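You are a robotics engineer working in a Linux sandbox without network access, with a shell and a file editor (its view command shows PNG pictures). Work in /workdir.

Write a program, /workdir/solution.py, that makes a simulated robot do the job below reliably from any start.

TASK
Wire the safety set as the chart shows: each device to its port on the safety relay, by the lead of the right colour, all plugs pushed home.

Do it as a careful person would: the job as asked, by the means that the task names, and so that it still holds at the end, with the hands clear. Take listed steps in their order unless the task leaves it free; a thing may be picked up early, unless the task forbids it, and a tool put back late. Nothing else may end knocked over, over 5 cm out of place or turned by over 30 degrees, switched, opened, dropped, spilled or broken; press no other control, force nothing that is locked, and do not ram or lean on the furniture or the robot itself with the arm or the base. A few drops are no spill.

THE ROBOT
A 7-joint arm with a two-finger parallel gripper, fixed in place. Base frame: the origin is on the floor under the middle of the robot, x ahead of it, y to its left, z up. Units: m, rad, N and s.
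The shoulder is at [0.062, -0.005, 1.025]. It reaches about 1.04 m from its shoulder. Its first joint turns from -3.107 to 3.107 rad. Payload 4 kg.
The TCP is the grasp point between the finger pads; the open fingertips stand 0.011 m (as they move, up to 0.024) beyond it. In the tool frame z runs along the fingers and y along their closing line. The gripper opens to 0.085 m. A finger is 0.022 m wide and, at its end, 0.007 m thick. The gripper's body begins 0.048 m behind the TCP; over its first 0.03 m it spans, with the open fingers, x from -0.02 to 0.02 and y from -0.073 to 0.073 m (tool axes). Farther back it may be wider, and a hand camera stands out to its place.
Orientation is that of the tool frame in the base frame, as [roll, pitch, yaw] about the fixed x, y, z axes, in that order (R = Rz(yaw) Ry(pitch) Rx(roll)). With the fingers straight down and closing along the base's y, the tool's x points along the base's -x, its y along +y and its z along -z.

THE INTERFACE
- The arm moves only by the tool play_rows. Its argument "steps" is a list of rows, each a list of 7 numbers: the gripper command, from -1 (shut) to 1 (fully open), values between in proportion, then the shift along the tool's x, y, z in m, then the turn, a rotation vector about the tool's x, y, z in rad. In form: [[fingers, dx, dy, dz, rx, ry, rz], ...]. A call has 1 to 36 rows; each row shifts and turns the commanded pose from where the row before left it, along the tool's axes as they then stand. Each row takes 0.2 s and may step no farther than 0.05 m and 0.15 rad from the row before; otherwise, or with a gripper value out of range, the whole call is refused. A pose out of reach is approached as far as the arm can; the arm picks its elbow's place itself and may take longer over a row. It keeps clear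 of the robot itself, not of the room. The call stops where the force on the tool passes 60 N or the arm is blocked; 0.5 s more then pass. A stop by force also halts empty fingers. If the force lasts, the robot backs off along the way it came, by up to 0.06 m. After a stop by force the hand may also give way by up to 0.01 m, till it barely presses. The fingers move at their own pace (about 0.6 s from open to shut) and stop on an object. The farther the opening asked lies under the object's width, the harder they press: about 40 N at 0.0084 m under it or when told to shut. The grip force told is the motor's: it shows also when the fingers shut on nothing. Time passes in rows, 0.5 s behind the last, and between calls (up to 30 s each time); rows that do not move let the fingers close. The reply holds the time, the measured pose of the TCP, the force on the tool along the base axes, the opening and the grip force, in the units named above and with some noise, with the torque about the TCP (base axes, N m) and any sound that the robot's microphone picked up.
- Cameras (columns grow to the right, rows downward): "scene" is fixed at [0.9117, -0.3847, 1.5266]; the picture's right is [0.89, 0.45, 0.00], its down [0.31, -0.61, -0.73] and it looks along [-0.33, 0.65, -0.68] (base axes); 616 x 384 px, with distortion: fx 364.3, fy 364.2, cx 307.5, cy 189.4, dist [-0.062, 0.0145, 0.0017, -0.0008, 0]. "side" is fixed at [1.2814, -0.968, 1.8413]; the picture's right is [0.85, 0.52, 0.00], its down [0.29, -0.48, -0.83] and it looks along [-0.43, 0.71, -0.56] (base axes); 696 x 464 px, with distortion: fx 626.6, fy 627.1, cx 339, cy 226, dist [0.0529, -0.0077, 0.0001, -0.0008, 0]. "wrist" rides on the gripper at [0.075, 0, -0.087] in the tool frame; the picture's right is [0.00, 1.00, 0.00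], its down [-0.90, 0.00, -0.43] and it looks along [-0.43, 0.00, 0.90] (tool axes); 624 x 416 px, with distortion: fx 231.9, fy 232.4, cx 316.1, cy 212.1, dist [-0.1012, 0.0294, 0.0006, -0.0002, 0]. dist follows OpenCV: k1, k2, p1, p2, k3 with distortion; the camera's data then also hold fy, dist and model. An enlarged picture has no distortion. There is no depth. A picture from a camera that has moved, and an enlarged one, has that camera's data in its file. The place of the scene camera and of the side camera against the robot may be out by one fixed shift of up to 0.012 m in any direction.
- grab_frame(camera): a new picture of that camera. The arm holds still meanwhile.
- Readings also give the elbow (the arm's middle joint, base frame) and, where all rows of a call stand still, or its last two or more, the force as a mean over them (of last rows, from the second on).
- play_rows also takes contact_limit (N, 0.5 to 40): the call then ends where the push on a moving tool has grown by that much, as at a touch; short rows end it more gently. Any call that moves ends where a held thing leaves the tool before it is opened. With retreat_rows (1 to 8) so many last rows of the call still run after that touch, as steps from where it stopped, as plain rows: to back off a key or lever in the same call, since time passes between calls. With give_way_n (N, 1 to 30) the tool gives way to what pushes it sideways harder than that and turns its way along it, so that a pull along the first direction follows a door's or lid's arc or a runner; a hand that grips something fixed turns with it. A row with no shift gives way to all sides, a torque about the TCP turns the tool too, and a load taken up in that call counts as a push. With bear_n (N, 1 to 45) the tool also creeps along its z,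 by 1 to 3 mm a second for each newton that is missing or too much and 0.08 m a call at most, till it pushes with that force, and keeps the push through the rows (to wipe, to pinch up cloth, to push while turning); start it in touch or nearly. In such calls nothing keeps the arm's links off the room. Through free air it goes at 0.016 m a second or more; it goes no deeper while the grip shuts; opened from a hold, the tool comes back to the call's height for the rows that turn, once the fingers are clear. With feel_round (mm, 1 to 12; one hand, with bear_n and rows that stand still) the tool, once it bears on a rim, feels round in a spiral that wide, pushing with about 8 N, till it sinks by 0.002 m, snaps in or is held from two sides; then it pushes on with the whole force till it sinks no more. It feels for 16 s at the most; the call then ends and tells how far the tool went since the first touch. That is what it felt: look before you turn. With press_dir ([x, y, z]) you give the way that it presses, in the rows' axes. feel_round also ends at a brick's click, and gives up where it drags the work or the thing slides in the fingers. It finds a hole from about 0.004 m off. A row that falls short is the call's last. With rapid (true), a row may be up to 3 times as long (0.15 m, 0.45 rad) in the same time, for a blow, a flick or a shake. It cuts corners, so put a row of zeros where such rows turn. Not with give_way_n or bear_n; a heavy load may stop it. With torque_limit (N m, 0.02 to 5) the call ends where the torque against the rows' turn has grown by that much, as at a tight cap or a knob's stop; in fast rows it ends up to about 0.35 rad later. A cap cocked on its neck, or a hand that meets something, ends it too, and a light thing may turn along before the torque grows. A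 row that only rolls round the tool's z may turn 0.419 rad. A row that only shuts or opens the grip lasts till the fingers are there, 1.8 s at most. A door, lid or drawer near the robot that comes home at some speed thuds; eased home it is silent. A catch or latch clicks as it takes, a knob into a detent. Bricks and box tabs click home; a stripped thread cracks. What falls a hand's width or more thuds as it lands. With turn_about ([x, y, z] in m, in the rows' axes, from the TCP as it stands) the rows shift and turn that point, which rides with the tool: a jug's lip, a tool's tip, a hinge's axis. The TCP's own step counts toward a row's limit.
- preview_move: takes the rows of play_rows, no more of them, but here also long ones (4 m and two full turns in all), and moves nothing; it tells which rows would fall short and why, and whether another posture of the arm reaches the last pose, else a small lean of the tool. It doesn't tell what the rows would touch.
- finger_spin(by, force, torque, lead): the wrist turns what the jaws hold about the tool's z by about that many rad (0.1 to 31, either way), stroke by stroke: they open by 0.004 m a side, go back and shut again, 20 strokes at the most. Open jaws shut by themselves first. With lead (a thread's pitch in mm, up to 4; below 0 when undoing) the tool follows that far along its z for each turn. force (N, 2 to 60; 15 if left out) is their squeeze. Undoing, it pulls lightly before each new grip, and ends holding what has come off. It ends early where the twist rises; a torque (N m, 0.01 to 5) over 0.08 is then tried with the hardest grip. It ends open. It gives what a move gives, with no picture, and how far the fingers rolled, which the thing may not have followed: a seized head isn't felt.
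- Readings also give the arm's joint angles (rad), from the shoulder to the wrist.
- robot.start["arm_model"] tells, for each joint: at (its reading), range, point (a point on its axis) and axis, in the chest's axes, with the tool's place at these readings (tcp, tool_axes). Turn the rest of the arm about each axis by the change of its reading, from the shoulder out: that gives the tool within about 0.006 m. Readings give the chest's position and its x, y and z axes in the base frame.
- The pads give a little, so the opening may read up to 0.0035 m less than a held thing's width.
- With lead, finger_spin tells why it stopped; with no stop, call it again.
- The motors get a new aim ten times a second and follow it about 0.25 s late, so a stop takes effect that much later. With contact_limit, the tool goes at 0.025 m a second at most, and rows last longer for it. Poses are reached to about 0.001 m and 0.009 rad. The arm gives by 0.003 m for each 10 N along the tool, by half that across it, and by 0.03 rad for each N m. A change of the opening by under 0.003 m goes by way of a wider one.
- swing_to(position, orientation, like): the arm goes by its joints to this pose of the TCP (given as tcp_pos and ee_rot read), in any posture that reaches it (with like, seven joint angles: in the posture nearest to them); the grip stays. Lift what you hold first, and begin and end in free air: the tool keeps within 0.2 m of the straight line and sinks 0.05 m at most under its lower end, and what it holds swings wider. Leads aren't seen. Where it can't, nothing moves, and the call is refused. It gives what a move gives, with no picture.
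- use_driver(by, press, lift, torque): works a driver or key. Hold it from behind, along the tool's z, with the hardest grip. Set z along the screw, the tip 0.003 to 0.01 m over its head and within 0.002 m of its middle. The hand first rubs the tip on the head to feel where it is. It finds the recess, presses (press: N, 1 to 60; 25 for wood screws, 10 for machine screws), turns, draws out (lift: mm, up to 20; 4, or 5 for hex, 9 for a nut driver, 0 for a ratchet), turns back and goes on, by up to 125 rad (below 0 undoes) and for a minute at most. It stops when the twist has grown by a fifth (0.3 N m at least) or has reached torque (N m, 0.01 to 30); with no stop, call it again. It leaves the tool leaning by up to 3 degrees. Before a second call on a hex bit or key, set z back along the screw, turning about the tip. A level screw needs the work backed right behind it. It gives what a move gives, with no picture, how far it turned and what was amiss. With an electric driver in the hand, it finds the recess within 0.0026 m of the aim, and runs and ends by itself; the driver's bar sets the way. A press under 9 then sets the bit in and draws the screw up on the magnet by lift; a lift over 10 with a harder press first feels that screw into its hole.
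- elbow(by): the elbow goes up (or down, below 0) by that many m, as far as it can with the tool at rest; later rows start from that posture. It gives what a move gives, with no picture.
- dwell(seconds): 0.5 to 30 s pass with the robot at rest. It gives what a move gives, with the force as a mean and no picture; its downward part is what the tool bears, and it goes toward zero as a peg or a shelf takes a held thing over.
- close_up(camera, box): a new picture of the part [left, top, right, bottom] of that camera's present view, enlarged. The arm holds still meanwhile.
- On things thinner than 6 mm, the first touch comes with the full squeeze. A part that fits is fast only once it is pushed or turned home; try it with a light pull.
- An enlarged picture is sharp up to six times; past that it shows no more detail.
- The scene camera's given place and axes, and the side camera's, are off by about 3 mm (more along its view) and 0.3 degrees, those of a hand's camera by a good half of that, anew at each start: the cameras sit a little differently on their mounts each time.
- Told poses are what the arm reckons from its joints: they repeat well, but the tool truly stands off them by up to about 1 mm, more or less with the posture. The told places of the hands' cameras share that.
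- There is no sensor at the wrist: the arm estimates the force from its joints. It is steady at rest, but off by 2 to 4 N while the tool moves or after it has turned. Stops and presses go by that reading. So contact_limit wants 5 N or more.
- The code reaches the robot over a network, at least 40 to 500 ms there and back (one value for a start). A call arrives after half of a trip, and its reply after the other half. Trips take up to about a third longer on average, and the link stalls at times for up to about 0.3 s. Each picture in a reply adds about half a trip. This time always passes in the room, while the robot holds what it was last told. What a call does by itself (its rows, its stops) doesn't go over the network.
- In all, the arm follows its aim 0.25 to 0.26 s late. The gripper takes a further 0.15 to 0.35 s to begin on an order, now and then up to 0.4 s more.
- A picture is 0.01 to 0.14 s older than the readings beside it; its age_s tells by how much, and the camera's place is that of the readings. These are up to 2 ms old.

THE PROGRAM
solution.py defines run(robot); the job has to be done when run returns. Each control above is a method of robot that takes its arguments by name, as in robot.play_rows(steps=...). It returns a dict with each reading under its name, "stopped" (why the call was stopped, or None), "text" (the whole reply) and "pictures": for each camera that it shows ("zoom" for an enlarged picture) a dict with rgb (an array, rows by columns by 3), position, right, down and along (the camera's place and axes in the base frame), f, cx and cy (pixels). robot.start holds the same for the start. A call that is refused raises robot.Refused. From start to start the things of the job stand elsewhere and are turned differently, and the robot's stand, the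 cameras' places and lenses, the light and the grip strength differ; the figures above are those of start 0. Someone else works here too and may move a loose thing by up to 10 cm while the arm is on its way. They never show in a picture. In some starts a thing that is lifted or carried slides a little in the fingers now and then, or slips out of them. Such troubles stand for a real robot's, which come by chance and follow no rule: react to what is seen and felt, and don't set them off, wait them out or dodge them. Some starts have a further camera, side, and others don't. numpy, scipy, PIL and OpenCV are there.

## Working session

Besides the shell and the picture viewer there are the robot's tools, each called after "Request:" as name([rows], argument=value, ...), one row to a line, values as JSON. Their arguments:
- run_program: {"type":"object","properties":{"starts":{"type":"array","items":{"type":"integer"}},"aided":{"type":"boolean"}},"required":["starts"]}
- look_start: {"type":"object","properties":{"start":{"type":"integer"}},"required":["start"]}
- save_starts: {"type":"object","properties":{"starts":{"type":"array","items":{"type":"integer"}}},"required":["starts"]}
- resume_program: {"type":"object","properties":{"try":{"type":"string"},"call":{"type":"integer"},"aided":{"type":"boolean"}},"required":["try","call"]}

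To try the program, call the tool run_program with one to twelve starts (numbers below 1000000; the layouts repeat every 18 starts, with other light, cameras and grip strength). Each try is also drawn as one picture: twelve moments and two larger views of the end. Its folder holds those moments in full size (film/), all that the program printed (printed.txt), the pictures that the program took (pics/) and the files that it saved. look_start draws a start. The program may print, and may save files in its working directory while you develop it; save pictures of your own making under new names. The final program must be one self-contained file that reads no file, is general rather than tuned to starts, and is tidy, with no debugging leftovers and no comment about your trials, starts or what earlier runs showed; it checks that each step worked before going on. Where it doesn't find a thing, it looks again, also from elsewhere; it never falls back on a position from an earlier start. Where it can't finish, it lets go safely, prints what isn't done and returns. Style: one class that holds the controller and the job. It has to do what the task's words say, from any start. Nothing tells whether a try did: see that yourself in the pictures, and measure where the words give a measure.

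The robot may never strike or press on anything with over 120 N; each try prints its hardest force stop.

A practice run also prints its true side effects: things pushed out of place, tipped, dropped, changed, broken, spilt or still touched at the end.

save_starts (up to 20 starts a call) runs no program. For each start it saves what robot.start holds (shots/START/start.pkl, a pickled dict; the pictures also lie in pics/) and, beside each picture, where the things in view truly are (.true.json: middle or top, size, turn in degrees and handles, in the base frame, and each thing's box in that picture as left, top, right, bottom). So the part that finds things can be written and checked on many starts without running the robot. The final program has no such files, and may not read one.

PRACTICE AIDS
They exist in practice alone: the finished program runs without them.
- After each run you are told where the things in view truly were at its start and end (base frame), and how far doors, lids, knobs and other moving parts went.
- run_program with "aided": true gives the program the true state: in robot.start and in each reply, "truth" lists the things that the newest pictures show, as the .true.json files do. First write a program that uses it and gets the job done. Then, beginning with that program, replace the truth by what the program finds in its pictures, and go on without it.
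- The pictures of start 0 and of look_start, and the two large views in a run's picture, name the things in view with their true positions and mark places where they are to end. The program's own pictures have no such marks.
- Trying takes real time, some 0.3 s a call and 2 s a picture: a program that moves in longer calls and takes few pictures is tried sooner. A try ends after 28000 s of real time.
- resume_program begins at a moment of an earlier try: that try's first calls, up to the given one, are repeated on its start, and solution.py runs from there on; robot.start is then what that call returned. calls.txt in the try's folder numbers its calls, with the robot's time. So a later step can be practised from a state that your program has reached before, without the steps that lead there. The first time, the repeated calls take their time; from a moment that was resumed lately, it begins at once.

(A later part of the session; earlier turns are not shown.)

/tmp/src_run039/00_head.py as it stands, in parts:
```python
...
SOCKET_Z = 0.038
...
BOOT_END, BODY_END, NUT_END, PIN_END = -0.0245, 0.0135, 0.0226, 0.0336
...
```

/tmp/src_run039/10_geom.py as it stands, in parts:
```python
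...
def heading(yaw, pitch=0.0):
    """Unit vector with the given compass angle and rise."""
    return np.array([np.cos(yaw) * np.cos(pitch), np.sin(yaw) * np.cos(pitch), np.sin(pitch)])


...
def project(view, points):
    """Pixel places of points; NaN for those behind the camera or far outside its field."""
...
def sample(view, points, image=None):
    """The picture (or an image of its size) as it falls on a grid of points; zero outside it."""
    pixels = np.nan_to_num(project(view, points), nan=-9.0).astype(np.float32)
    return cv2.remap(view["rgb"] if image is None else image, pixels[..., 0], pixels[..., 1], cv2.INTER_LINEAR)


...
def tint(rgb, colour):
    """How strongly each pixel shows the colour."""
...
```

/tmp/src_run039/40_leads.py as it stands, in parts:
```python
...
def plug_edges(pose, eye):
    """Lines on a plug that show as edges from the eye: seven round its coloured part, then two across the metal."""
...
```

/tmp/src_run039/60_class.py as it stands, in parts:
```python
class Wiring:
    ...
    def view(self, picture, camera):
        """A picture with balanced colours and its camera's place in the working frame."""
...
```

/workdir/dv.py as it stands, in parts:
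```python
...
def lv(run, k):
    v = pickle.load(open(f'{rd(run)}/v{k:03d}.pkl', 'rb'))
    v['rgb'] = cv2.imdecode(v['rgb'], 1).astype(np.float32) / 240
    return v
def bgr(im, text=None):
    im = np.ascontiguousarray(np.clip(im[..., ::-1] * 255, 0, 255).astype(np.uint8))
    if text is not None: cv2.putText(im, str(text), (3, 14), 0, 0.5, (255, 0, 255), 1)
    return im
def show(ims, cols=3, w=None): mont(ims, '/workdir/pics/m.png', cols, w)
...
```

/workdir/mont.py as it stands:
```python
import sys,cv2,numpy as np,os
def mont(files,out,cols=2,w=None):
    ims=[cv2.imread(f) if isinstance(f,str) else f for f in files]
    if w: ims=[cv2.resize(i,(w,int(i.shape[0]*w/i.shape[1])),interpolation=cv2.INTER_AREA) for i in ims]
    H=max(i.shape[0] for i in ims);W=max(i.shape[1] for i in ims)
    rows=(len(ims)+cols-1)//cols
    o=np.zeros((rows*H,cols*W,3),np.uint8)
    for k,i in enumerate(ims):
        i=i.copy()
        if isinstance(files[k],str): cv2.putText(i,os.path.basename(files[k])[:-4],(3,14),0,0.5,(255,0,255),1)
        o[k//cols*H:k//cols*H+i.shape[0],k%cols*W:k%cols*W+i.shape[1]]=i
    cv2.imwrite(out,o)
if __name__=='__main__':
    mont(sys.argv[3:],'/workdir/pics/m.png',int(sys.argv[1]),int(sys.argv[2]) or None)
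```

Request:
run_program(starts=[501,519,537,555,573,591,609,627,645,663,681,699])

```text
start 501: the program ran to its end; ended at 874 s after 388 calls; force stops 0; side effects: none; picture: runs/039_start501/film.png
truly, at the start (base frame, m): yellow lead middle [0.769, 0.214, 0.745]; yellow plug middle [0.755, 0.321, 0.748], turned -47.0 degrees; yellow plug middle [0.793, 0.281, 0.748], turned -47.0 degrees; blue lead middle [0.146, 0.703, 0.743]; blue plug middle [0.251, 0.746, 0.748], turned -82.0 degrees; blue plug middle [0.259, 0.691, 0.748], turned -82.0 degrees; red lead middle [0.279, 0.628, 0.743]; red plug middle [0.352, 0.713, 0.748], turned -55.0 degrees; red plug middle [0.384, 0.668, 0.748], turned -55.0 degrees; orange lead middle [0.467, 0.245, 0.743]; orange plug middle [0.313, 0.366, 0.748], turned -133.0 degrees; orange plug middle [0.623, 0.127, 0.748], turned 58.0 degrees; green lead middle [0.735, -0.039, 0.743]; green plug middle [0.821, 0.035, 0.748], turned -64.0 degrees; green plug middle [0.846, -0.015, 0.748], turned -64.0 degrees
truly, at the end (base frame, m): yellow lead middle [0.359, 0.383, 0.775]; yellow plug middle [0.448, 0.376, 0.778], turned -45.0 degrees; yellow plug middle [0.324, 0.501, 0.778], turned -45.0 degrees; blue lead middle [0.366, 0.318, 0.759]; blue plug middle [0.373, 0.451, 0.778], turned -45.0 degrees; blue plug middle [0.499, 0.325, 0.778], turned -45.0 degrees; red lead middle [0.434, 0.261, 0.758]; red plug middle [0.423, 0.402, 0.778], turned -45.0 degrees; red plug middle [0.574, 0.25, 0.778], turned -45.0 degrees; orange lead middle [0.485, 0.211, 0.756]; orange plug middle [0.622, 0.202, 0.778], turned 134.0 degrees; orange plug middle [0.474, 0.351, 0.778], turned 135.0 degrees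; green lead middle [0.529, 0.162, 0.759]; green plug middle [0.525, 0.3, 0.778], turned -45.0 degrees; green plug middle [0.67, 0.154, 0.778], turned -45.0 degrees
All leads are wired and pushed home.

start 519: the program ran to its end; ended at 1001 s after 484 calls; force stops 0; side effects: none; picture: runs/039_start519/film.png
truly, at the start (base frame, m): yellow lead middle [0.769, 0.214, 0.745]; yellow plug middle [0.755, 0.321, 0.748], turned -47.0 degrees; yellow plug middle [0.793, 0.281, 0.748], turned -47.0 degrees; blue lead middle [0.146, 0.703, 0.743]; blue plug middle [0.251, 0.746, 0.748], turned -82.0 degrees; blue plug middle [0.259, 0.691, 0.748], turned -82.0 degrees; red lead middle [0.279, 0.628, 0.743]; red plug middle [0.352, 0.713, 0.748], turned -55.0 degrees; red plug middle [0.384, 0.668, 0.748], turned -55.0 degrees; orange lead middle [0.467, 0.245, 0.743]; orange plug middle [0.313, 0.366, 0.748], turned -133.0 degrees; orange plug middle [0.623, 0.127, 0.748], turned 58.0 degrees; green lead middle [0.735, -0.039, 0.743]; green plug middle [0.821, 0.035, 0.748], turned -64.0 degrees; green plug middle [0.846, -0.015, 0.748], turned -64.0 degrees
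truly, at the end (base frame, m): yellow lead middle [0.35, 0.365, 0.772]; yellow plug middle [0.448, 0.376, 0.778], turned -45.0 degrees; yellow plug middle [0.324, 0.501, 0.778], turned -45.0 degrees; blue lead middle [0.366, 0.319, 0.759]; blue plug middle [0.373, 0.451, 0.778], turned -45.0 degrees; blue plug middle [0.499, 0.325, 0.778], turned -45.0 degrees; red lead middle [0.432, 0.263, 0.757]; red plug middle [0.423, 0.402, 0.778], turned -45.0 degrees; red plug middle [0.574, 0.251, 0.778], turned -46.0 degrees; orange lead middle [0.484, 0.211, 0.756]; orange plug middle [0.622, 0.202, 0.778], turned 133.0 degrees; orange plug middle [0.474, 0.351, 0.778], turned 135.0 degrees; green lead middle [0.531, 0.164, 0.76]; green plug middle [0.525, 0.3, 0.778], turned -45.0 degrees; green plug middle [0.67, 0.154, 0.778], turned -45.0 degrees
All leads are wired and pushed home.

start 537: the program ran to its end; ended at 1444 s after 811 calls; force stops 0; side effects: none; picture: runs/039_start537/film.png
truly, at the start (base frame, m): yellow lead middle [0.769, 0.214, 0.745]; yellow plug middle [0.755, 0.321, 0.748], turned -47.0 degrees; yellow plug middle [0.793, 0.281, 0.748], turned -47.0 degrees; blue lead middle [0.146, 0.703, 0.743]; blue plug middle [0.251, 0.746, 0.748], turned -82.0 degrees; blue plug middle [0.259, 0.691, 0.748], turned -82.0 degrees; red lead middle [0.279, 0.628, 0.743]; red plug middle [0.352, 0.713, 0.748], turned -55.0 degrees; red plug middle [0.384, 0.667, 0.748], turned -55.0 degrees; orange lead middle [0.467, 0.245, 0.743]; orange plug middle [0.313, 0.366, 0.748], turned -133.0 degrees; orange plug middle [0.623, 0.126, 0.748], turned 58.0 degrees; green lead middle [0.735, -0.039, 0.743]; green plug middle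 [0.821, 0.035, 0.748], turned -64.0 degrees; green plug middle [0.846, -0.015, 0.748], turned -64.0 degrees
truly, at the end (base frame, m): yellow lead middle [0.769, 0.214, 0.745]; yellow plug middle [0.755, 0.321, 0.748], turned -47.0 degrees; yellow plug middle [0.793, 0.281, 0.748], turned -47.0 degrees; blue lead middle [0.397, 0.341, 0.767]; blue plug middle [0.372, 0.45, 0.778], turned -44.0 degrees; blue plug middle [0.499, 0.325, 0.778], turned -45.0 degrees; red lead middle [0.443, 0.26, 0.761]; red plug middle [0.423, 0.402, 0.778], turned 148.0 degrees; red plug middle [0.574, 0.25, 0.778], turned -45.0 degrees; orange lead middle [0.485, 0.211, 0.756]; orange plug middle [0.622, 0.202, 0.778], turned 134.0 degrees; orange plug middle [0.474, 0.351, 0.778], turned 135.0 degrees; green lead middle [0.53, 0.161, 0.759]; green plug middle [0.525, 0.3, 0.778], turned -45.0 degrees; green plug middle [0.67, 0.154, 0.778], turned -45.0 degrees; wiring chart middle [0.734, 0.594, 0.873], turned -39.0 degrees
Not wired: yellow

start 555: the program ran to its end; ended at 1277 s after 594 calls; force stops 0; side effects: none; picture: runs/039_start555/film.png
truly, at the start (base frame, m): yellow lead middle [0.769, 0.214, 0.745]; yellow plug middle [0.755, 0.321, 0.748], turned -47.0 degrees; yellow plug middle [0.793, 0.281, 0.748], turned -47.0 degrees; blue lead middle [0.146, 0.703, 0.743]; blue plug middle [0.251, 0.746, 0.748], turned -82.0 degrees; blue plug middle [0.259, 0.691, 0.748], turned -82.0 degrees; red lead middle [0.279, 0.628, 0.743]; red plug middle [0.352, 0.713, 0.748], turned -55.0 degrees; red plug middle [0.384, 0.668, 0.748], turned -55.0 degrees; orange lead middle [0.467, 0.245, 0.743]; orange plug middle [0.313, 0.366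, 0.748], turned -133.0 degrees; orange plug middle [0.623, 0.127, 0.748], turned 58.0 degrees; green lead middle [0.735, -0.039, 0.743]; green plug middle [0.821, 0.035, 0.748], turned -64.0 degrees; green plug middle [0.846, -0.015, 0.748], turned -64.0 degrees
truly, at the end (base frame, m): yellow lead middle [0.33, 0.362, 0.77]; yellow plug middle [0.323, 0.5, 0.778], turned -44.0 degrees; yellow plug middle [0.448, 0.376, 0.778], turned -46.0 degrees; blue lead middle [0.362, 0.335, 0.777]; blue plug middle [0.373, 0.451, 0.778], turned -45.0 degrees; blue plug middle [0.499, 0.325, 0.778], turned -45.0 degrees; red lead middle [0.433, 0.261, 0.759]; red plug middle [0.423, 0.401, 0.777], turned -44.0 degrees; red plug middle [0.574, 0.25, 0.778], turned -45.0 degrees; orange lead middle [0.485, 0.211, 0.755]; orange plug middle [0.622, 0.202, 0.778], turned 134.0 degrees; orange plug middle [0.474, 0.351, 0.778], turned 136.0 degrees; green lead middle [0.53, 0.162, 0.759]; green plug middle [0.525, 0.3, 0.778], turned -45.0 degrees; green plug middle [0.67, 0.154, 0.778], turned -45.0 degrees
All leads are wired and pushed home.

start 573: the program ran to its end; ended at 1029 s after 478 calls; force stops 0; side effects: none; picture: runs/039_start573/film.png
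truly, at the start (base frame, m): yellow lead middle [0.769, 0.214, 0.745]; yellow plug middle [0.755, 0.321, 0.748], turned -47.0 degrees; yellow plug middle [0.793, 0.281, 0.748], turned -47.0 degrees; blue lead middle [0.146, 0.703, 0.743]; blue plug middle [0.251, 0.746, 0.748], turned -82.0 degrees; blue plug middle [0.259, 0.691, 0.748], turned -82.0 degrees; red lead middle [0.279, 0.628, 0.743]; red plug middle [0.352, 0.713, 0.748], turned -55.0 degrees; red plug middle [0.384, 0.668, 0.748], turned -55.0 degrees; orange lead middle [0.467, 0.245, 0.743]; orange plug middle [0.313, 0.366, 0.748], turned -133.0 degrees; orange plug middle [0.623, 0.127, 0.748], turned 58.0 degrees; green lead middle [0.735, -0.039, 0.743]; green plug middle [0.821, 0.035, 0.748], turned -64.0 degrees; green plug middle [0.846, -0.015, 0.748], turned -64.0 degrees
truly, at the end (base frame, m): yellow lead middle [0.361, 0.384, 0.77]; yellow plug middle [0.324, 0.501, 0.778], turned 135.0 degrees; yellow plug middle [0.448, 0.376, 0.778], turned -45.0 degrees; blue lead middle [0.368, 0.318, 0.758]; blue plug middle [0.373, 0.451, 0.778], turned -45.0 degrees; blue plug middle [0.499, 0.325, 0.778], turned -45.0 degrees; red lead middle [0.434, 0.261, 0.758]; red plug middle [0.423, 0.402, 0.777], turned -45.0 degrees; red plug middle [0.574, 0.25, 0.778], turned -45.0 degrees; orange lead middle [0.485, 0.21, 0.756]; orange plug middle [0.622, 0.202, 0.778], turned 133.0 degrees; orange plug middle [0.474, 0.351, 0.778], turned 135.0 degrees; green lead middle [0.529, 0.162, 0.76]; green plug middle [0.525, 0.3, 0.778], turned -45.0 degrees; green plug middle [0.67, 0.154, 0.778], turned -45.0 degrees
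All leads are wired and pushed home.

start 591: the program ran to its end; ended at 830 s after 433 calls; force stops 0; side effects: none; picture: runs/039_start591/film.png
truly, at the start (base frame, m): yellow lead middle [0.769, 0.214, 0.745]; yellow plug middle [0.755, 0.321, 0.748], turned -47.0 degrees; yellow plug middle [0.793, 0.281, 0.748], turned -47.0 degrees; blue lead middle [0.146, 0.703, 0.743]; blue plug middle [0.251, 0.746, 0.748], turned -82.0 degrees; blue plug middle [0.259, 0.691, 0.748], turned -82.0 degrees; red lead middle [0.279, 0.628, 0.743]; red plug middle [0.352, 0.713, 0.748], turned -55.0 degrees; red plug middle [0.384, 0.668, 0.748], turned -55.0 degrees; orange lead middle [0.467, 0.245, 0.743]; orange plug middle [0.313, 0.366, 0.748], turned -133.0 degrees; orange plug middle [0.623, 0.127, 0.748], turned 58.0 degrees; green lead middle [0.735, -0.039, 0.743]; green plug middle [0.821, 0.035, 0.748], turned -64.0 degrees; green plug middle [0.846, -0.015, 0.748], turned -64.0 degrees
truly, at the end (base frame, m): yellow lead middle [0.335, 0.36, 0.763]; yellow plug middle [0.324, 0.501, 0.778], turned -45.0 degrees; yellow plug middle [0.448, 0.376, 0.778], turned -45.0 degrees; blue lead middle [0.366, 0.319, 0.758]; blue plug middle [0.373, 0.451, 0.778], turned -45.0 degrees; blue plug middle [0.499, 0.325, 0.778], turned -45.0 degrees; red lead middle [0.435, 0.261, 0.758]; red plug middle [0.423, 0.402, 0.778], turned -45.0 degrees; red plug middle [0.574, 0.25, 0.778], turned -45.0 degrees; orange lead middle [0.483, 0.213, 0.755]; orange plug middle [0.622, 0.202, 0.778], turned 134.0 degrees; orange plug middle [0.474, 0.351, 0.778], turned 135.0 degrees; green lead middle [0.529, 0.163, 0.759]; green plug middle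 [0.525, 0.3, 0.778], turned -45.0 degrees; green plug middle [0.67, 0.154, 0.778], turned -45.0 degrees
All leads are wired and pushed home.

start 609: the program ran to its end; ended at 969 s after 460 calls; force stops 0; side effects: none; picture: runs/039_start609/film.png
truly, at the start (base frame, m): yellow lead middle [0.769, 0.214, 0.745]; yellow plug middle [0.755, 0.321, 0.748], turned -47.0 degrees; yellow plug middle [0.793, 0.281, 0.748], turned -47.0 degrees; blue lead middle [0.146, 0.703, 0.743]; blue plug middle [0.251, 0.746, 0.748], turned -82.0 degrees; blue plug middle [0.259, 0.691, 0.748], turned -82.0 degrees; red lead middle [0.279, 0.628, 0.743]; red plug middle [0.352, 0.713, 0.748], turned -55.0 degrees; red plug middle [0.384, 0.668, 0.748], turned -55.0 degrees; orange lead middle [0.467, 0.245, 0.743]; orange plug middle [0.313, 0.366, 0.748], turned -133.0 degrees; orange plug middle [0.623, 0.127, 0.748], turned 58.0 degrees; green lead middle [0.735, -0.039, 0.743]; green plug middle [0.821, 0.035, 0.748], turned -64.0 degrees; green plug middle [0.846, -0.015, 0.748], turned -64.0 degrees
truly, at the end (base frame, m): yellow lead middle [0.337, 0.363, 0.77]; yellow plug middle [0.324, 0.501, 0.778], turned -45.0 degrees; yellow plug middle [0.448, 0.376, 0.778], turned -45.0 degrees; blue lead middle [0.366, 0.319, 0.758]; blue plug middle [0.373, 0.451, 0.778], turned -45.0 degrees; blue plug middle [0.499, 0.325, 0.778], turned -45.0 degrees; red lead middle [0.435, 0.26, 0.757]; red plug middle [0.423, 0.402, 0.778], turned -45.0 degrees; red plug middle [0.574, 0.25, 0.778], turned -45.0 degrees; orange lead middle [0.482, 0.221, 0.757]; orange plug middle [0.622, 0.202, 0.778], turned 135.0 degrees; orange plug middle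 [0.474, 0.351, 0.778], turned 136.0 degrees; green lead middle [0.529, 0.162, 0.759]; green plug middle [0.525, 0.3, 0.778], turned -45.0 degrees; green plug middle [0.67, 0.154, 0.778], turned -45.0 degrees
All leads are wired and pushed home.

start 627: the program ran to its end; ended at 958 s after 441 calls; force stops 0; side effects: none; picture: runs/039_start627/film.png
truly, at the start (base frame, m): yellow lead middle [0.769, 0.214, 0.745]; yellow plug middle [0.755, 0.321, 0.748], turned -47.0 degrees; yellow plug middle [0.793, 0.281, 0.748], turned -47.0 degrees; blue lead middle [0.146, 0.703, 0.743]; blue plug middle [0.251, 0.746, 0.748], turned -82.0 degrees; blue plug middle [0.259, 0.691, 0.748], turned -82.0 degrees; red lead middle [0.279, 0.628, 0.743]; red plug middle [0.352, 0.713, 0.748], turned -55.0 degrees; red plug middle [0.384, 0.668, 0.748], turned -55.0 degrees; orange lead middle [0.467, 0.245, 0.743]; orange plug middle [0.313, 0.366, 0.748], turned -133.0 degrees; orange plug middle [0.623, 0.127, 0.748], turned 58.0 degrees; green lead middle [0.735, -0.039, 0.743]; green plug middle [0.821, 0.035, 0.748], turned -64.0 degrees; green plug middle [0.846, -0.015, 0.748], turned -64.0 degrees
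truly, at the end (base frame, m): yellow lead middle [0.337, 0.36, 0.763]; yellow plug middle [0.324, 0.501, 0.778], turned -45.0 degrees; yellow plug middle [0.448, 0.376, 0.778], turned -45.0 degrees; blue lead middle [0.366, 0.319, 0.759]; blue plug middle [0.373, 0.451, 0.778], turned -45.0 degrees; blue plug middle [0.499, 0.325, 0.778], turned -45.0 degrees; red lead middle [0.434, 0.261, 0.758]; red plug middle [0.423, 0.402, 0.778], turned -45.0 degrees; red plug middle [0.574, 0.25, 0.778], turned -45.0 degrees; orange lead middle [0.483, 0.213, 0.756]; orange plug middle [0.622, 0.202, 0.778], turned 136.0 degrees; orange plug middle [0.474, 0.351, 0.778], turned 135.0 degrees; green lead middle [0.529, 0.162, 0.759]; green plug middle [0.525, 0.3, 0.778], turned -45.0 degrees; green plug middle [0.67, 0.154, 0.778], turned -45.0 degrees
All leads are wired and pushed home.

start 645: the program ran to its end; ended at 891 s after 466 calls; force stops 0; side effects: none; picture: runs/039_start645/film.png
truly, at the start (base frame, m): yellow lead middle [0.769, 0.214, 0.745]; yellow plug middle [0.755, 0.321, 0.748], turned -47.0 degrees; yellow plug middle [0.793, 0.281, 0.748], turned -47.0 degrees; blue lead middle [0.146, 0.703, 0.743]; blue plug middle [0.251, 0.746, 0.748], turned -82.0 degrees; blue plug middle [0.259, 0.691, 0.748], turned -82.0 degrees; red lead middle [0.279, 0.628, 0.743]; red plug middle [0.352, 0.713, 0.748], turned -55.0 degrees; red plug middle [0.384, 0.668, 0.748], turned -55.0 degrees; orange lead middle [0.467, 0.245, 0.743]; orange plug middle [0.313, 0.366, 0.748], turned -133.0 degrees; orange plug middle [0.623, 0.127, 0.748], turned 58.0 degrees; green lead middle [0.735, -0.039, 0.743]; green plug middle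 [0.821, 0.035, 0.748], turned -64.0 degrees; green plug middle [0.846, -0.015, 0.748], turned -64.0 degrees
truly, at the end (base frame, m): yellow lead middle [0.332, 0.36, 0.765]; yellow plug middle [0.324, 0.501, 0.778], turned -45.0 degrees; yellow plug middle [0.448, 0.376, 0.778], turned -45.0 degrees; blue lead middle [0.367, 0.317, 0.76]; blue plug middle [0.373, 0.451, 0.778], turned -45.0 degrees; blue plug middle [0.499, 0.325, 0.778], turned -45.0 degrees; red lead middle [0.434, 0.261, 0.757]; red plug middle [0.423, 0.401, 0.777], turned -45.0 degrees; red plug middle [0.574, 0.25, 0.778], turned -45.0 degrees; orange lead middle [0.476, 0.23, 0.759]; orange plug middle [0.622, 0.203, 0.778], turned 134.0 degrees; orange plug middle [0.473, 0.351, 0.778], turned 133.0 degrees; green lead middle [0.53, 0.162, 0.759]; green plug middle [0.524, 0.3, 0.778], turned -45.0 degrees; green plug middle [0.67, 0.154, 0.778], turned -45.0 degrees
All leads are wired and pushed home.

start 663: the program ran to its end; ended at 738 s after 385 calls; force stops 0; side effects: none; picture: runs/039_start663/film.png
truly, at the start (base frame, m): yellow lead middle [0.769, 0.214, 0.745]; yellow plug middle [0.755, 0.321, 0.748], turned -47.0 degrees; yellow plug middle [0.793, 0.281, 0.748], turned -47.0 degrees; blue lead middle [0.146, 0.703, 0.743]; blue plug middle [0.251, 0.746, 0.748], turned -82.0 degrees; blue plug middle [0.259, 0.691, 0.748], turned -82.0 degrees; red lead middle [0.279, 0.628, 0.743]; red plug middle [0.352, 0.713, 0.748], turned -55.0 degrees; red plug middle [0.384, 0.668, 0.748], turned -55.0 degrees; orange lead middle [0.467, 0.245, 0.743]; orange plug middle [0.313, 0.366, 0.748], turned -133.0 degrees; orange plug middle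 [0.623, 0.127, 0.748], turned 58.0 degrees; green lead middle [0.735, -0.039, 0.743]; green plug middle [0.821, 0.035, 0.748], turned -64.0 degrees; green plug middle [0.846, -0.015, 0.748], turned -64.0 degrees
truly, at the end (base frame, m): yellow lead middle [0.336, 0.36, 0.763]; yellow plug middle [0.324, 0.501, 0.778], turned -45.0 degrees; yellow plug middle [0.448, 0.376, 0.778], turned -45.0 degrees; blue lead middle [0.367, 0.318, 0.759]; blue plug middle [0.373, 0.451, 0.778], turned -45.0 degrees; blue plug middle [0.499, 0.325, 0.778], turned -45.0 degrees; red lead middle [0.434, 0.261, 0.758]; red plug middle [0.423, 0.401, 0.778], turned -44.0 degrees; red plug middle [0.574, 0.25, 0.778], turned -45.0 degrees; orange lead middle [0.485, 0.211, 0.756]; orange plug middle [0.622, 0.202, 0.778], turned 135.0 degrees; orange plug middle [0.474, 0.351, 0.778], turned 135.0 degrees; green lead middle [0.53, 0.161, 0.76]; green plug middle [0.525, 0.3, 0.778], turned -45.0 degrees; green plug middle [0.67, 0.154, 0.778], turned -45.0 degrees
All leads are wired and pushed home.

start 681: the program ran to its end; ended at 787 s after 415 calls; force stops 0; side effects: none; picture: runs/039_start681/film.png
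truly, at the start (base frame, m): yellow lead middle [0.769, 0.214, 0.745]; yellow plug middle [0.755, 0.321, 0.748], turned -47.0 degrees; yellow plug middle [0.793, 0.281, 0.748], turned -47.0 degrees; blue lead middle [0.146, 0.703, 0.743]; blue plug middle [0.251, 0.746, 0.748], turned -82.0 degrees; blue plug middle [0.259, 0.691, 0.748], turned -82.0 degrees; red lead middle [0.279, 0.628, 0.743]; red plug middle [0.352, 0.713, 0.748], turned -55.0 degrees; red plug middle [0.384, 0.668, 0.748], turned -55.0 degrees; orange lead middle [0.467, 0.245, 0.743]; orange plug middle [0.313, 0.366, 0.748], turned -133.0 degrees; orange plug middle [0.623, 0.127, 0.748], turned 58.0 degrees; green lead middle [0.735, -0.039, 0.743]; green plug middle [0.821, 0.035, 0.748], turned -64.0 degrees; green plug middle [0.846, -0.015, 0.748], turned -64.0 degrees
truly, at the end (base frame, m): yellow lead middle [0.358, 0.385, 0.775]; yellow plug middle [0.448, 0.376, 0.778], turned -45.0 degrees; yellow plug middle [0.324, 0.501, 0.778], turned -45.0 degrees; blue lead middle [0.366, 0.318, 0.76]; blue plug middle [0.373, 0.451, 0.778], turned -45.0 degrees; blue plug middle [0.499, 0.325, 0.778], turned -45.0 degrees; red lead middle [0.435, 0.261, 0.757]; red plug middle [0.423, 0.402, 0.778], turned -45.0 degrees; red plug middle [0.574, 0.25, 0.778], turned -45.0 degrees; orange lead middle [0.483, 0.212, 0.756]; orange plug middle [0.622, 0.202, 0.778], turned 134.0 degrees; orange plug middle [0.474, 0.351, 0.778], turned 136.0 degrees; green lead middle [0.529, 0.163, 0.759]; green plug middle [0.525, 0.3, 0.778], turned -45.0 degrees; green plug middle [0.67, 0.154, 0.778], turned -45.0 degrees
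All leads are wired and pushed home.

start 699: the program ran to its end; ended at 937 s after 447 calls; force stops 0; side effects: none; picture: runs/039_start699/film.png
truly, at the start (base frame, m): yellow lead middle [0.769, 0.214, 0.745]; yellow plug middle [0.755, 0.321, 0.748], turned -47.0 degrees; yellow plug middle [0.793, 0.281, 0.748], turned -47.0 degrees; blue lead middle [0.146, 0.703, 0.743]; blue plug middle [0.251, 0.746, 0.748], turned -82.0 degrees; blue plug middle [0.259, 0.691, 0.748], turned -82.0 degrees; red lead middle [0.279, 0.628, 0.743]; red plug middle [0.352, 0.713, 0.748], turned -55.0 degrees; red plug middle [0.384, 0.668, 0.748], turned -55.0 degrees; orange lead middle [0.467, 0.245, 0.743]; orange plug middle [0.313, 0.366, 0.748], turned -133.0 degrees; orange plug middle [0.623, 0.127, 0.748], turned 58.0 degrees; green lead middle [0.735, -0.039, 0.743]; green plug middle [0.821, 0.035, 0.748], turned -64.0 degrees; green plug middle [0.846, -0.015, 0.748], turned -64.0 degrees
truly, at the end (base frame, m): yellow lead middle [0.337, 0.36, 0.763]; yellow plug middle [0.324, 0.501, 0.778], turned -45.0 degrees; yellow plug middle [0.448, 0.376, 0.778], turned -45.0 degrees; blue lead middle [0.367, 0.318, 0.758]; blue plug middle [0.373, 0.451, 0.778], turned -45.0 degrees; blue plug middle [0.499, 0.325, 0.778], turned -45.0 degrees; red lead middle [0.434, 0.262, 0.757]; red plug middle [0.423, 0.402, 0.778], turned -45.0 degrees; red plug middle [0.574, 0.25, 0.778], turned -45.0 degrees; orange lead middle [0.484, 0.212, 0.756]; orange plug middle [0.474, 0.351, 0.778], turned -45.0 degrees; orange plug middle [0.622, 0.202, 0.778], turned 134.0 degrees; green lead middle [0.529, 0.162, 0.759]; green plug middle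 [0.525, 0.3, 0.778], turned -45.0 degrees; green plug middle [0.67, 0.154, 0.778], turned -45.0 degrees
All leads are wired and pushed home.
```

```bash
cd /workdir && W=260 ./L 39 537 | head -70
```

```text
 TOUCH
97 orange: pick(-0.12,0.12,1.7 c-0.0) #27 first(-0.1 -0.21 1.0 0.03) h1.3 push-0.7
165 orange: pick(-0.11,0.10,1.2 c-1.0) #36 second(0.0) h1. push-0.9
213 red: pick(0.14,0.29,-0.2 t0.1 c1.0) #45 first(-0.1 -0.142 1.0 0.0) h-0.3 push-0.1
274 red: pick(-0.10,-0.15,5.7 cable0.084 c0.3) !!294  heard: pop ~2.1 ~14.7 h22.6 ~14.3 h-1.8 second(0.072) h-1.4 push-0.9 doubt 59 yellow 0.212 inf OUT#60 yellow 0.212 inf doubt 60 blue 0.142 inf OUT#61 blue 0.142 inf doubt 62 blue -0.036 inf OUT#63 blue -0.0
361 yellow: NOGRIP pull(0.036)
397 yellow: NOGRIP pull(0.036)
431 yellow: NOGRIP pull(0.036)
466 red: pick(-0.09,0.10,4.9 o24 cable0.144 c-0.6) ~~ ~3.2 ~3.2 aside [-0.0927 -0.0556] !!530  heard: thud
541 red: pick(-0.12,0.04,5.5 cable0.109 c-0.9) ~~ ~2.1 ~2.4 aside [-0.0811 -0.0951]
614 red: NOGRIP pull(0.072) !!634  heard: pop first(-0.1 -0.142 1.0 0.45) h-1.1 push-0.5
678 blue: pick(0.07,0.39,-0.7 c1.0) #117 first(-0.1 -0.036 1.0 0.0) h0.5 push-1.1
732 blue: pick(-0.03,0.14,0.5 o22 t0.2 c-1.0) #124 second(0.142) h-0.5 push-0.4
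772 green: pick(0.00,-0.47,-0.3 t0.2 c-1.0) #131 first(-0.1 -0.072 -1.0 0.0) h0.1 push-0.9
824 green: pick(-0.10,-0.23,5.7 cable0.134 c1.0) ~3.2 ~3.2 ~2.8 ~14.7 h3.2 second(-0.278) h3.3 push-1.1
870 yellow: NOGRIP pull(0.036)
890 yellow: pick(0.10,-0.34,1.4 o22 t0.2 c-0.4) not there 145 None
906 yellow: NOGRIP pull(0.036)
928 red: NOGRIP pull(-0.142) !!944  heard: pop first(-0.14 -0.142 1.0 1.36) h-0.6 push-0.5
975 red: pick(-0.13,0.11,0.5 o24 c0.0 SHALLOW) #155 second(0.072) h-1.1 push-0.4
1008 yellow: NOGRIP pull(0.036)
1030 yellow: NOGRIP pull(0.036)
1052 yellow: NOGRIP pull(0.036)
1072 yellow: NOGRIP pull(0.036)
1093 yellow: NOGRIP pull(0.036)
1115 yellow: NOGRIP pull(0.036)
1135 yellow: pick(0.10,-0.34,1.5 o22 t0.2 c-0.6) not there 178 None
1152 yellow: NOGRIP pull(0.036)
1174 yellow: NOGRIP pull(0.036)
1194 yellow: NOGRIP pull(0.036)
1215 yellow: NOGRIP pull(0.036)
1235 yellow: pick(0.10,-0.35,1.3 o22 t0.2 c-0.3) not there 193 None
1251 yellow: NOGRIP pull(0.036)
1272 yellow: NOGRIP pull(0.036)
1292 yellow: NOGRIP pull(0.036)
1313 yellow: NOGRIP pull(0.036)
1333 yellow: NOGRIP pull(0.036)
1354 yellow: NOGRIP pull(0.036)
1376 yellow: NOGRIP pull(0.036)
1397 yellow: NOGRIP pull(0.036)
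1418 yellow: NOGRIP pull(0.036) END 1444.0 ['yellow'] {'orange': (0), 'red': (4), 'yellow': (27), 'blue': np
```

```bash
cd /workdir && for d in runs/039_start*; do echo "$d: $(grep -E '^park' $d/log.txt | tr '\n' ';') $(grep -E '^END' $d/log.txt | sed 's/np.int64//g')  nogrip $(grep -cE '^grip .* False' $d/log.txt)"; done
```

```text
runs/039_start501: park 548.5 yellow [-0.14  0.32] 0.59 1.76; END 873.3 [] {'orange': (0), 'red': (0), 'blue': (0), 'yellow': (1), 'green': (0)}  nogrip 0
runs/039_start519: park 459.8 yellow [-0.12  0.32] 0.59 1.8;park 528.1 yellow [-0.14  0.38] -0.2 2.7; END 1001.4 [] {'orange': (0), 'red': (0), 'blue': (0), 'yellow': (3), 'green': (2)}  nogrip 1
runs/039_start537:  END 1444.0 ['yellow'] {'orange': (0), 'red': (4), 'yellow': (27), 'blue': (0), 'green': (0)}  nogrip 26
runs/039_start555: park 620.2 yellow [-0.14  0.32] 0.59 1.76; END 1277.3 [] {'orange': (0), 'red': (1), 'blue': (4), 'yellow': (1), 'green': (0)}  nogrip 3
runs/039_start573: park 614.3 yellow [-0.14  0.32] 0.59 1.76;park 687.0 yellow [-0.14  0.41] -0.2 2.44; END 1029.2 [] {'orange': (1), 'red': (1), 'blue': (0), 'yellow': (2), 'green': (1)}  nogrip 2
runs/039_start591: park 562.9 yellow [-0.12  0.41] 0.2 1.94; END 830.2 [] {'orange': (0), 'red': (0), 'blue': (1), 'yellow': (2), 'green': (0)}  nogrip 1
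runs/039_start609: park 549.6 yellow [-0.14  0.44] 0.0 1.53;park 677.4 yellow [-0.14  0.29] 0.39 2.21; END 969.3 [] {'orange': (0), 'red': (1), 'blue': (0), 'yellow': (3), 'green': (0)}  nogrip 0
runs/039_start627: park 645.4 yellow [-0.14  0.44] 0.0 1.53; END 958.1 [] {'orange': (1), 'red': (1), 'blue': (0), 'yellow': (1), 'green': (0)}  nogrip 1
runs/039_start645: park 543.9 yellow [-0.14  0.32] 0.59 1.76; END 891.4 [] {'orange': (1), 'red': (0), 'blue': (0), 'yellow': (5), 'green': (0)}  nogrip 1
runs/039_start663: park 463.5 yellow [-0.14  0.44] 0.0 1.53; END 738.3 [] {'orange': (0), 'red': (0), 'blue': (0), 'yellow': (1), 'green': (0)}  nogrip 0
runs/039_start681: park 459.4 yellow [-0.14  0.44] 0.0 1.53; END 786.8 [] {'orange': (0), 'red': (0), 'blue': (0), 'yellow': (1), 'green': (1)}  nogrip 1
runs/039_start699: park 556.5 yellow [-0.14  0.44] -0.2 1.79;park 635.6 yellow [-0.14  0.2 ] 1.57 1.89; END 936.8 [] {'orange': (1), 'red': (0), 'blue': (0), 'yellow': (3), 'green': (0)}  nogrip 1
```

```bash
cd /workdir && sed -n 93,173p src/66_wire.py && sed -n 181,196p src/40_leads.py && sed -n 9,21p src/64_grip.py && awk '/^grip 2[67]/,/^grip 39/' runs/039_start537/log.txt | cut -c1-200 | head -70
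```

```text
    def plug_pose(self, place):
        """The tool pose that holds the plug at a place, level and pointing at the rack."""
        depth, tilt, *_ = self.hold
        return self.pose(place - depth * heading(0.0, tilt - np.pi / 2), 0.0, tilt)

    def aim(self, colour, y, dither):
        """Lines the held plug up with the socket at y; returns the hand's x for the plug to be home, or None."""
        self.go(self.plug_pose([-PIN_END - 0.016, y, SOCKET_Z]), step=0.015)
        plug, view = self.sight_held(colour) if self.holds_plug() else (None, None)
        if plug is None:
            return None
        socket, pixel = np.array([0.0, y, SOCKET_Z]), find_socket(view, y, 0.004)
        if pixel is not None:
            socket = (socket + on_plane(view, pixel, socket, heading(0))) / 2
        position, axes = self.tool()
        level = Rotation.from_euler("zy", [-plug[3], plug[4]]).as_matrix()
        home, axes = socket + [-NUT_END, 0, dither] + level @ (position - plug[:3]), level @ axes
        hand = home + hand_points(2 * PLUG_RADIUS) @ axes.T
        if abs(plug[4]) > 0.3 or np.any(hand[:, 2] < map_at(height_map(self.solids(), 0.002), hand)):
            return None
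        return home[0] if all(self.play([(home - [PIN_END - NUT_END + 0.004, 0, 0], axes)]) for _ in range(2)) else None

    def push(self, home):
        """Pushes the held plug on towards the hand's x of home; returns whether it clicked in.

        A plug that sticks on the way, or wedges in tilted fingers near the end, is let settle and pushed again.
        """
        self.heard.discard("snap")
        for beyond, again in ((0.006, True), (0.009, False)):
            sprung = self.slide([home + beyond - self.tool()[0][0], 0, 0], step=0.002, contact_limit=22)
            clicked, short = "snap" in self.heard, home - self.tool()[0][0]
            self.log('  push', 'c', 'y', 'short', round(short * 1000, 1), clicked)  # DEV
            wedged = short > -0.0001 and self.hold.tilt > 0.15
            if clicked and not wedged or not again or not -0.003 < short < LODGED_OUT:
                return clicked or -0.003 < short < 0.0005
            self.slide([-sprung * (short + beyond), 0, 0], step=0.004)
            self.set_fingers(SOCKET_OPENING)
            self.set_fingers(0.0)

    def plug_in(self, colour, y):
        """Pushes the held plug home in the socket at y and lets go of it; returns False if it is still to be let go."""
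        self.set_elbow()
        for dither in (0.0, 0.001, -0.001):
            home = self.aim(colour, y, dither)
            if home is None:
                return False
            if self.push(home):
                self.set_fingers(SOCKET_OPENING)
                self.slide([0, 0, LOW_Z - self.tool()[0][2]], step=0.01)
                self.inspect(self.look_closely([[-0.06, y, SOCKET_Z], [0.015, y, SOCKET_Z]]), colour, y)
                return True
            self.slide([home - 0.025 - self.tool()[0][0], 0, 0], step=0.004)
        return False

    def inspect(self, view, colour, y):
        """Notes how far the plug of that colour stands out of the socket at y, after a second look if it isn't home."""
        out = plug_standout(view, colour, y)
        if out > HOME_OUT:
            self.log('  doubt', self.dumps, colour, y, round(out * 1000, 1))  # DEV
            out = min(out, plug_standout(self.look_at_face(y - 0.03 * np.sign(y)), colour, y))
        self.log('  standout', self.dumps, colour, y, round(out * 1000, 1))  # DEV
        self.seated.pop(y, None)
        if np.isfinite(out):
            self.seated[y] = out

    def pull_out(self, colour, y):
        """Takes hold of the plug in the socket at y and draws it out."""
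        pose = self.pose([-NUT_END - self.seated[y], y, SOCKET_Z + HOLD_DEPTH], 0.0)
        self.opening, self.hold = SOCKET_OPENING, Hold()
        self.log('pull out', self.reading["t"], y)  # DEV
        if self.travel(pose + [0, 0, 0.03, 0, 0, 0]) and self.go(pose, step=0.005, contact_limit=10):
            self.set_fingers(0.0)
            if self.holds_plug() and self.slide([-0.025, 0, 0], step=0.004):
                del self.seated[y]
                self.heard.discard("pop")
                return True
        self.set_fingers(SOCKET_OPENING)
        self.slide([0, 0, max(0.0, LOW_Z - self.tool()[0][2])], step=0.01)
        self.inspect(self.look_at_face(y), colour, y)
        return False



def plug_standout(view, colour, y):
    """How far the plug of that colour stands out of the socket at y; infinite if it isn't there."""
    outs, lag = np.arange(-0.002, 0.030, 0.00025), 3
    edge = plug_edges(np.array([-NUT_END, y, SOCKET_Z, 0.0, 0.0]), view["eye"])[6]
    coloured = cv2.GaussianBlur(tint(view["rgb"], colour), (0, 0), 1.0)
    profiles = sample(view, edge[:, None] - outs[:, None] * heading(0.0), coloured)
    level = np.percentile(profiles[:, outs > 0.012], 60)
    rises = np.sort(profiles[:, 2 * lag:] - profiles[:, :-2 * lag], axis=0)[-4]
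    edges = outs[lag:-lag][(rises > 0.15 * level) & (rises >= ndimage.maximum_filter1d(rises, 9))]
    return edges[0] if level > 0.08 and len(edges) and edges[0] < 0.011 else np.inf


# ---------------------------------------------------------------- room for the hand

    def filled(self, colour):
        return [y for y in self.sockets[colour] if y in self.seated]

    def loose_leads(self):
        """The leads that have been seen and are not plugged in anywhere."""
        return [colour for colour in self.maps if not self.filled(colour)]

    def ends(self, colour):
        """A lead's sockets, the filled one first."""
        return sorted(self.sockets[colour], key=lambda y: y not in self.seated)

    def is_home(self, y):
        return self.seated.get(y, np.inf) < HOME_OUT
```

```bash
cd /workdir && grep -nE "standout|doubt|pull out|heard|^grip" runs/039_start537/log.txt | cut -c1-200 | head -70; cat dv.py | head -30; sed -n 81,95p src/10_geom.py; sed -n 131,150p src/40_leads.py
```

```text
41:grip 105.1 orange True
61:  . 28 151.5 [-0.0224 -0.2099  0.0554] err [-5.3  0.2  1. ] ang [ 0.01  -0.065  0.002] F [-13.2   1.2   4.1] gap 0.0143 J [ 0.   1.1 -0.8  1.1 -2.4 -1.2  0. ] heard: snap
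65:  standout 29 orange -0.21 -0.8
74:grip 172.8 orange True
88:  . 37 198.0 [-0.0222  0.0002  0.0549] err [-5.1  0.1  0.3] ang [ 0.004 -0.037  0.001] F [-12.1   0.5   3.1] gap 0.0147 J [ 0.3  1.  -0.7  1.4 -2.4 -1.1 -0.4] heard: snap
92:  standout 38 orange 0.0 -0.8
101:grip 218.9 red True
118:  . 46 258.0 [-0.0236 -0.142   0.0555] err [-5.9  1.1  0.5] ang [ 0.013  0.075 -0.001] F [-12.2   2.    6.2] gap 0.0147 J [ 0.   1.  -0.8  1.4 -2.4 -1.  -0.2] heard: snap
122:  standout 47 red -0.142 -1.0
131:grip 280.9 red True
138:  . 54 294.5 [-0.0955 -0.1494  0.0241] err None ang [-0.539  0.002  0.003] F [-0.6  0.3 -0.8] gap 0.0021 J [-0.   0.9 -0.7  1.6 -2.4 -0.8 -0.7] heard: pop
152:  . 57 315.1 [-0.0205  0.0721  0.0545] err [-5.1  0.2  0.2] ang [ 0.006  0.006 -0.002] F [-9.8 -1.5  5.1] gap 0.0143 J [ 0.4  1.  -0.8  1.5 -2.4 -1.  -0.6] heard: snap
156:  standout 58 red 0.072 -0.5
161:  doubt 59 yellow 0.212 inf
163:  standout 60 yellow 0.212 inf
164:  doubt 60 blue 0.142 inf
166:  standout 61 blue 0.142 inf
171:  standout 62 yellow 0.036 0.3
172:  doubt 62 blue -0.036 inf
174:  standout 63 blue -0.036 inf
175:  standout 63 red 0.072 -0.5
176:  standout 63 orange 0.0 -1.0
177:  doubt 63 green -0.072 inf
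179:  standout 64 green -0.072 inf
184:  doubt 65 red -0.142 inf
186:  standout 66 red -0.142 inf
187:  standout 66 orange -0.21 -0.8
188:  doubt 66 green -0.278 inf
190:  standout 67 green -0.278 inf
199:grip 369.9 yellow False
200:pull out 369.9 0.036
208:  standout 74 yellow 0.036 0.5
217:grip 403.8 yellow False
218:pull out 403.8 0.036
226:  standout 81 yellow 0.036 0.5
235:grip 437.9 yellow False
236:pull out 437.9 0.036
244:  standout 88 yellow 0.036 0.3
253:grip 473.6 red True
285:  . 95 530.6 [-0.0938 -0.0546  0.3104] err [-2.3  0.1  0.4] ang [-1.908  0.001 -0.002] F [-1.   0.3  0.7] gap 0.0283 J [ 0.1  0.5 -0.8  1.3 -2.8 -1.5 -2. ] heard: thud
293:grip 547.9 red True
331:grip 622.7 red False
332:pull out 622.7 0.072
337:  . 108 634.1 [-0.0474  0.0711  0.0552] err [-0.5 -1.   0.1] ang [-0.003 -0.002  0.002] F [-0.7 -0.3  0.9] gap 0.0147 J [ 0.3  1.  -0.9  1.6 -2.3 -1.  -0.7] heard: pop
347:  . 109 660.8 [-0.0202 -0.1418  0.0556] err [-5.5  0.4  0. ] ang [ 0.009 -0.061 -0.007] F [-12.6  -0.3   4.8] gap 0.0147 J [ 0.1  1.1 -0.9  1.3 -2.3 -1.2 -0.2] heard: snap
351:  standout 110 red -0.142 -0.8
360:grip 682.9 blue True
377:  . 118 722.3 [-0.0217 -0.0361  0.055 ] err [-4.9  0.7 -0.7] ang [ 0.013 -0.021 -0.001] F [-12.8   1.3   1.4] gap 0.0147 J [ 0.1  1.1 -1.1  1.4 -2.2 -1.2 -0.5] heard: snap
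381:  standout 119 blue -0.036 -0.5
388:grip 740.8 blue True
402:  . 125 761.4 [-0.026   0.1425  0.0594] err [-5.6  1.2 -1. ] ang [-0.01   0.183  0.006] F [-12.    1.7   2.7] gap 0.0147 J [ 0.4  1.  -1.   1.7 -2.  -1.  -1.1] heard: snap
406:  standout 126 blue 0.142 0.3
413:grip 777.3 green True
434:  . 132 821.0 [-0.024  -0.0718  0.0561] err [-5.1 -0.2  0.4] ang [-0.004  0.117  0.007] F [-10.   -1.1   3.3] gap 0.0147 J [ 0.   1.  -1.   1.6 -2.2 -1.  -0.5] heard: snap
438:  standout 133 green -0.072 -0.8
443:grip 830.9 green True
465:  . 138 866.2 [-0.0246 -0.2778  0.0549] err [-4.9  0.3  0.2] ang [ 0.003 -0.019  0.008] F [-12.9   3.1   2.7] gap 0.0147 J [-0.1  1.2 -1.   1.  -2.2 -1.3  0.1] heard: snap
469:  standout 139 green -0.278 -1.0
474:grip 875.7 yellow False
475:pull out 875.7 0.036
483:  standout 142 yellow 0.036 0.0
488:grip 896.0 yellow True
500:grip 913.5 yellow False
501:pull out 913.5 0.036
509:  standout 148 yellow 0.036 0.5
514:grip 933.3 red False
515:pull out 933.3 -0.142
520:  . 150 944.4 [-0.0468 -0.1428  0.0546] err [ 0.  -0.9 -0.3] ang [-0.001 -0.002 -0.004] F [-0.8 -0.8 -0.9] gap 0.0147 J [ 0.1  0.9 -0.7  1.4 -2.5 -1.  -0.1] heard: pop
530:  . 151 971.2 [-0.0198 -0.1419  0.0554] err [-5.5  0.5  0.4] ang [ 0.008 -0.112  0.003] F [-12.3   0.6   4.2] gap 0.0147 J [ 0.1  1.1 -0.7  1.2 -2.4 -1.2 -0.1] heard: snap
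534:  standout 152 red -0.142 -0.8
import pickle, glob, os, sys, cv2, numpy as np
np.set_printoptions(precision=4, suppress=True, linewidth=200)
from solution import *
from mont import mont
def rd(n): return '/workdir/runs/%03d_start%d' % n if isinstance(n, tuple) else glob.glob(f'/workdir/runs/{n:03d}_*')[0]
def lv(run, k):
    v = pickle.load(open(f'{rd(run)}/v{k:03d}.pkl', 'rb'))
    v['rgb'] = cv2.imdecode(v['rgb'], 1).astype(np.float32) / 240
    return v
def bgr(im, text=None):
    im = np.ascontiguousarray(np.clip(im[..., ::-1] * 255, 0, 255).astype(np.uint8))
    if text is not None: cv2.putText(im, str(text), (3, 14), 0, 0.5, (255, 0, 255), 1)
    return im
def show(ims, cols=3, w=None): mont(ims, '/workdir/pics/m.png', cols, w)
def draw_fit(v,pose,text=None):
    import solution
    im=bgr(v['rgb'],text)
    for L in project(v,plug_edges(pose,v['eye'])):
        cv2.polylines(im,[np.round(np.nan_to_num(L)*8).astype(np.int32)],False,(0,255,0),1,cv2.LINE_AA,3)
    f,c,m=solution.DBG
    for p,k in zip(f.reshape(-1,2),c.ravel()):
        if np.isfinite(p).all(): cv2.circle(im,tuple(np.round(p).astype(int).tolist()),1,(255,0,255) if k else (255,255,0),-1)
    return im
COL=dict(red=(0,0,255),orange=(0,140,255),yellow=(0,230,230),green=(0,180,0),blue=(255,80,0))
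def draw_map(v,solids,text=None,cable=True):
    im=bgr(sample(v,bench_points(0.006))*0.7+0.2)
    maps=lead_maps(v,solids)
    px=lambda p:tuple(np.round(cells(p)[::-1]).astype(int).tolist())
    for c,m in maps.items():
        im[m>0]=COL[c]
def colour_mask(rgb, colour, saturation=0.4):
    hue, sat, value = cv2.split(cv2.cvtColor(rgb, cv2.COLOR_RGB2HSV))
    low, high = HUES[colour]
    return (((hue - low) % 360 < (high - low) % 360) & (sat > saturation) & (value * sat > 0.05)).astype(np.uint8)


def tint(rgb, colour):
    """How strongly each pixel shows the colour."""
    hue, saturation, value = cv2.split(cv2.cvtColor(rgb, cv2.COLOR_RGB2HSV))
    low, high = HUES[colour]
    half = (high - low) % 360 / 2
    off_hue = np.abs((hue - low - half + 180) % 360 - 180)
    return saturation * value * np.clip((half + 6 - off_hue) / 6, 0, 1)


def plug_edges(pose, eye):
    """Lines on a plug that show as edges from the eye: seven round its coloured part, then two across the metal."""
    axis = heading(*pose[3:])
    sight = eye - pose[:3]
    near = sight - (sight @ axis) * axis
    near /= np.linalg.norm(near)
    rim = 135 if (sight + BODY_END * axis) @ axis < 0 else 45
    tip = 0 if (sight - PIN_END * axis) @ axis < 0 else 180
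    body, nut, pin = PLUG_RADIUS, NUT_RADIUS - 0.0001, PIN_RADIUS
    right = [((0.011, body, 87), (-0.011, body, 87)), ((-BODY_END, body, 90), (-BODY_END, body, rim)),
             ((-0.018, BOOT_RADII[0], 88), (-0.023, BOOT_RADII[1], 88))]
    left = [np.multiply(line[::-1], [1, 1, -1]) for line in right]
    across = [((at, radius, turn - 55), (at, radius, turn + 55))
              for at, radius, turn in ((BODY_END, body, 0), (NUT_END, nut, 0), (PIN_END, pin, tip))]
    lines = np.array([np.linspace(*ends, 9) for ends in right + left + across])
    along, radius, degrees = lines.transpose(2, 0, 1)[..., None]
    angle = np.radians(degrees)
    return pose[:3] + along * axis + radius * (np.cos(angle) * near + np.sin(angle) * np.cross(axis, near))
```

```bash
cd /workdir && cat > t45.py <<'E'
from dv import *
ims=[]
def stats(view,colour,y):
    outs, lag = np.arange(-0.002, 0.030, 0.00025), 3
    edge = plug_edges(np.array([-NUT_END, y, SOCKET_Z, 0.0, 0.0]), view["eye"])[6]
    coloured = cv2.GaussianBlur(tint(view["rgb"], colour), (0, 0), 1.0)
    pts=edge[:, None] - outs[:, None] * heading(0.0)
    profiles = sample(view, pts, coloured)
    sat=sample(view,pts,cv2.cvtColor(cv2.GaussianBlur(view['rgb'],(0,0),1.0),cv2.COLOR_RGB2HSV)[...,1].copy())
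    return np.percentile(profiles[:, outs > 0.012], 60), np.percentile(sat[:, outs > 0.012], 60), pts
if __name__=='__main__':
  for k,c,y in ((62,'yellow',.036),(74,'yellow',.036),(142,'yellow',.036),(63,'red',.072)):
    v=lv((39,537),k); l,s,pts=stats(v,c,y); print(k,c,l,s)
    im=bgr(v['rgb'],k)
    for p in project(v,pts[:,::20]).reshape(-1,2): cv2.circle(im,tuple(np.round(p).astype(int).tolist()),1,(255,0,255),-1)
    ims.append(im)
  show(ims,2,620)
E
python3 t45.py
```

```text
62 yellow 0.17885807 0.5669562
74 yellow 0.20377782 0.6047138
142 yellow 0.15823066 0.56366813
63 red 0.3750767 0.7555485
```

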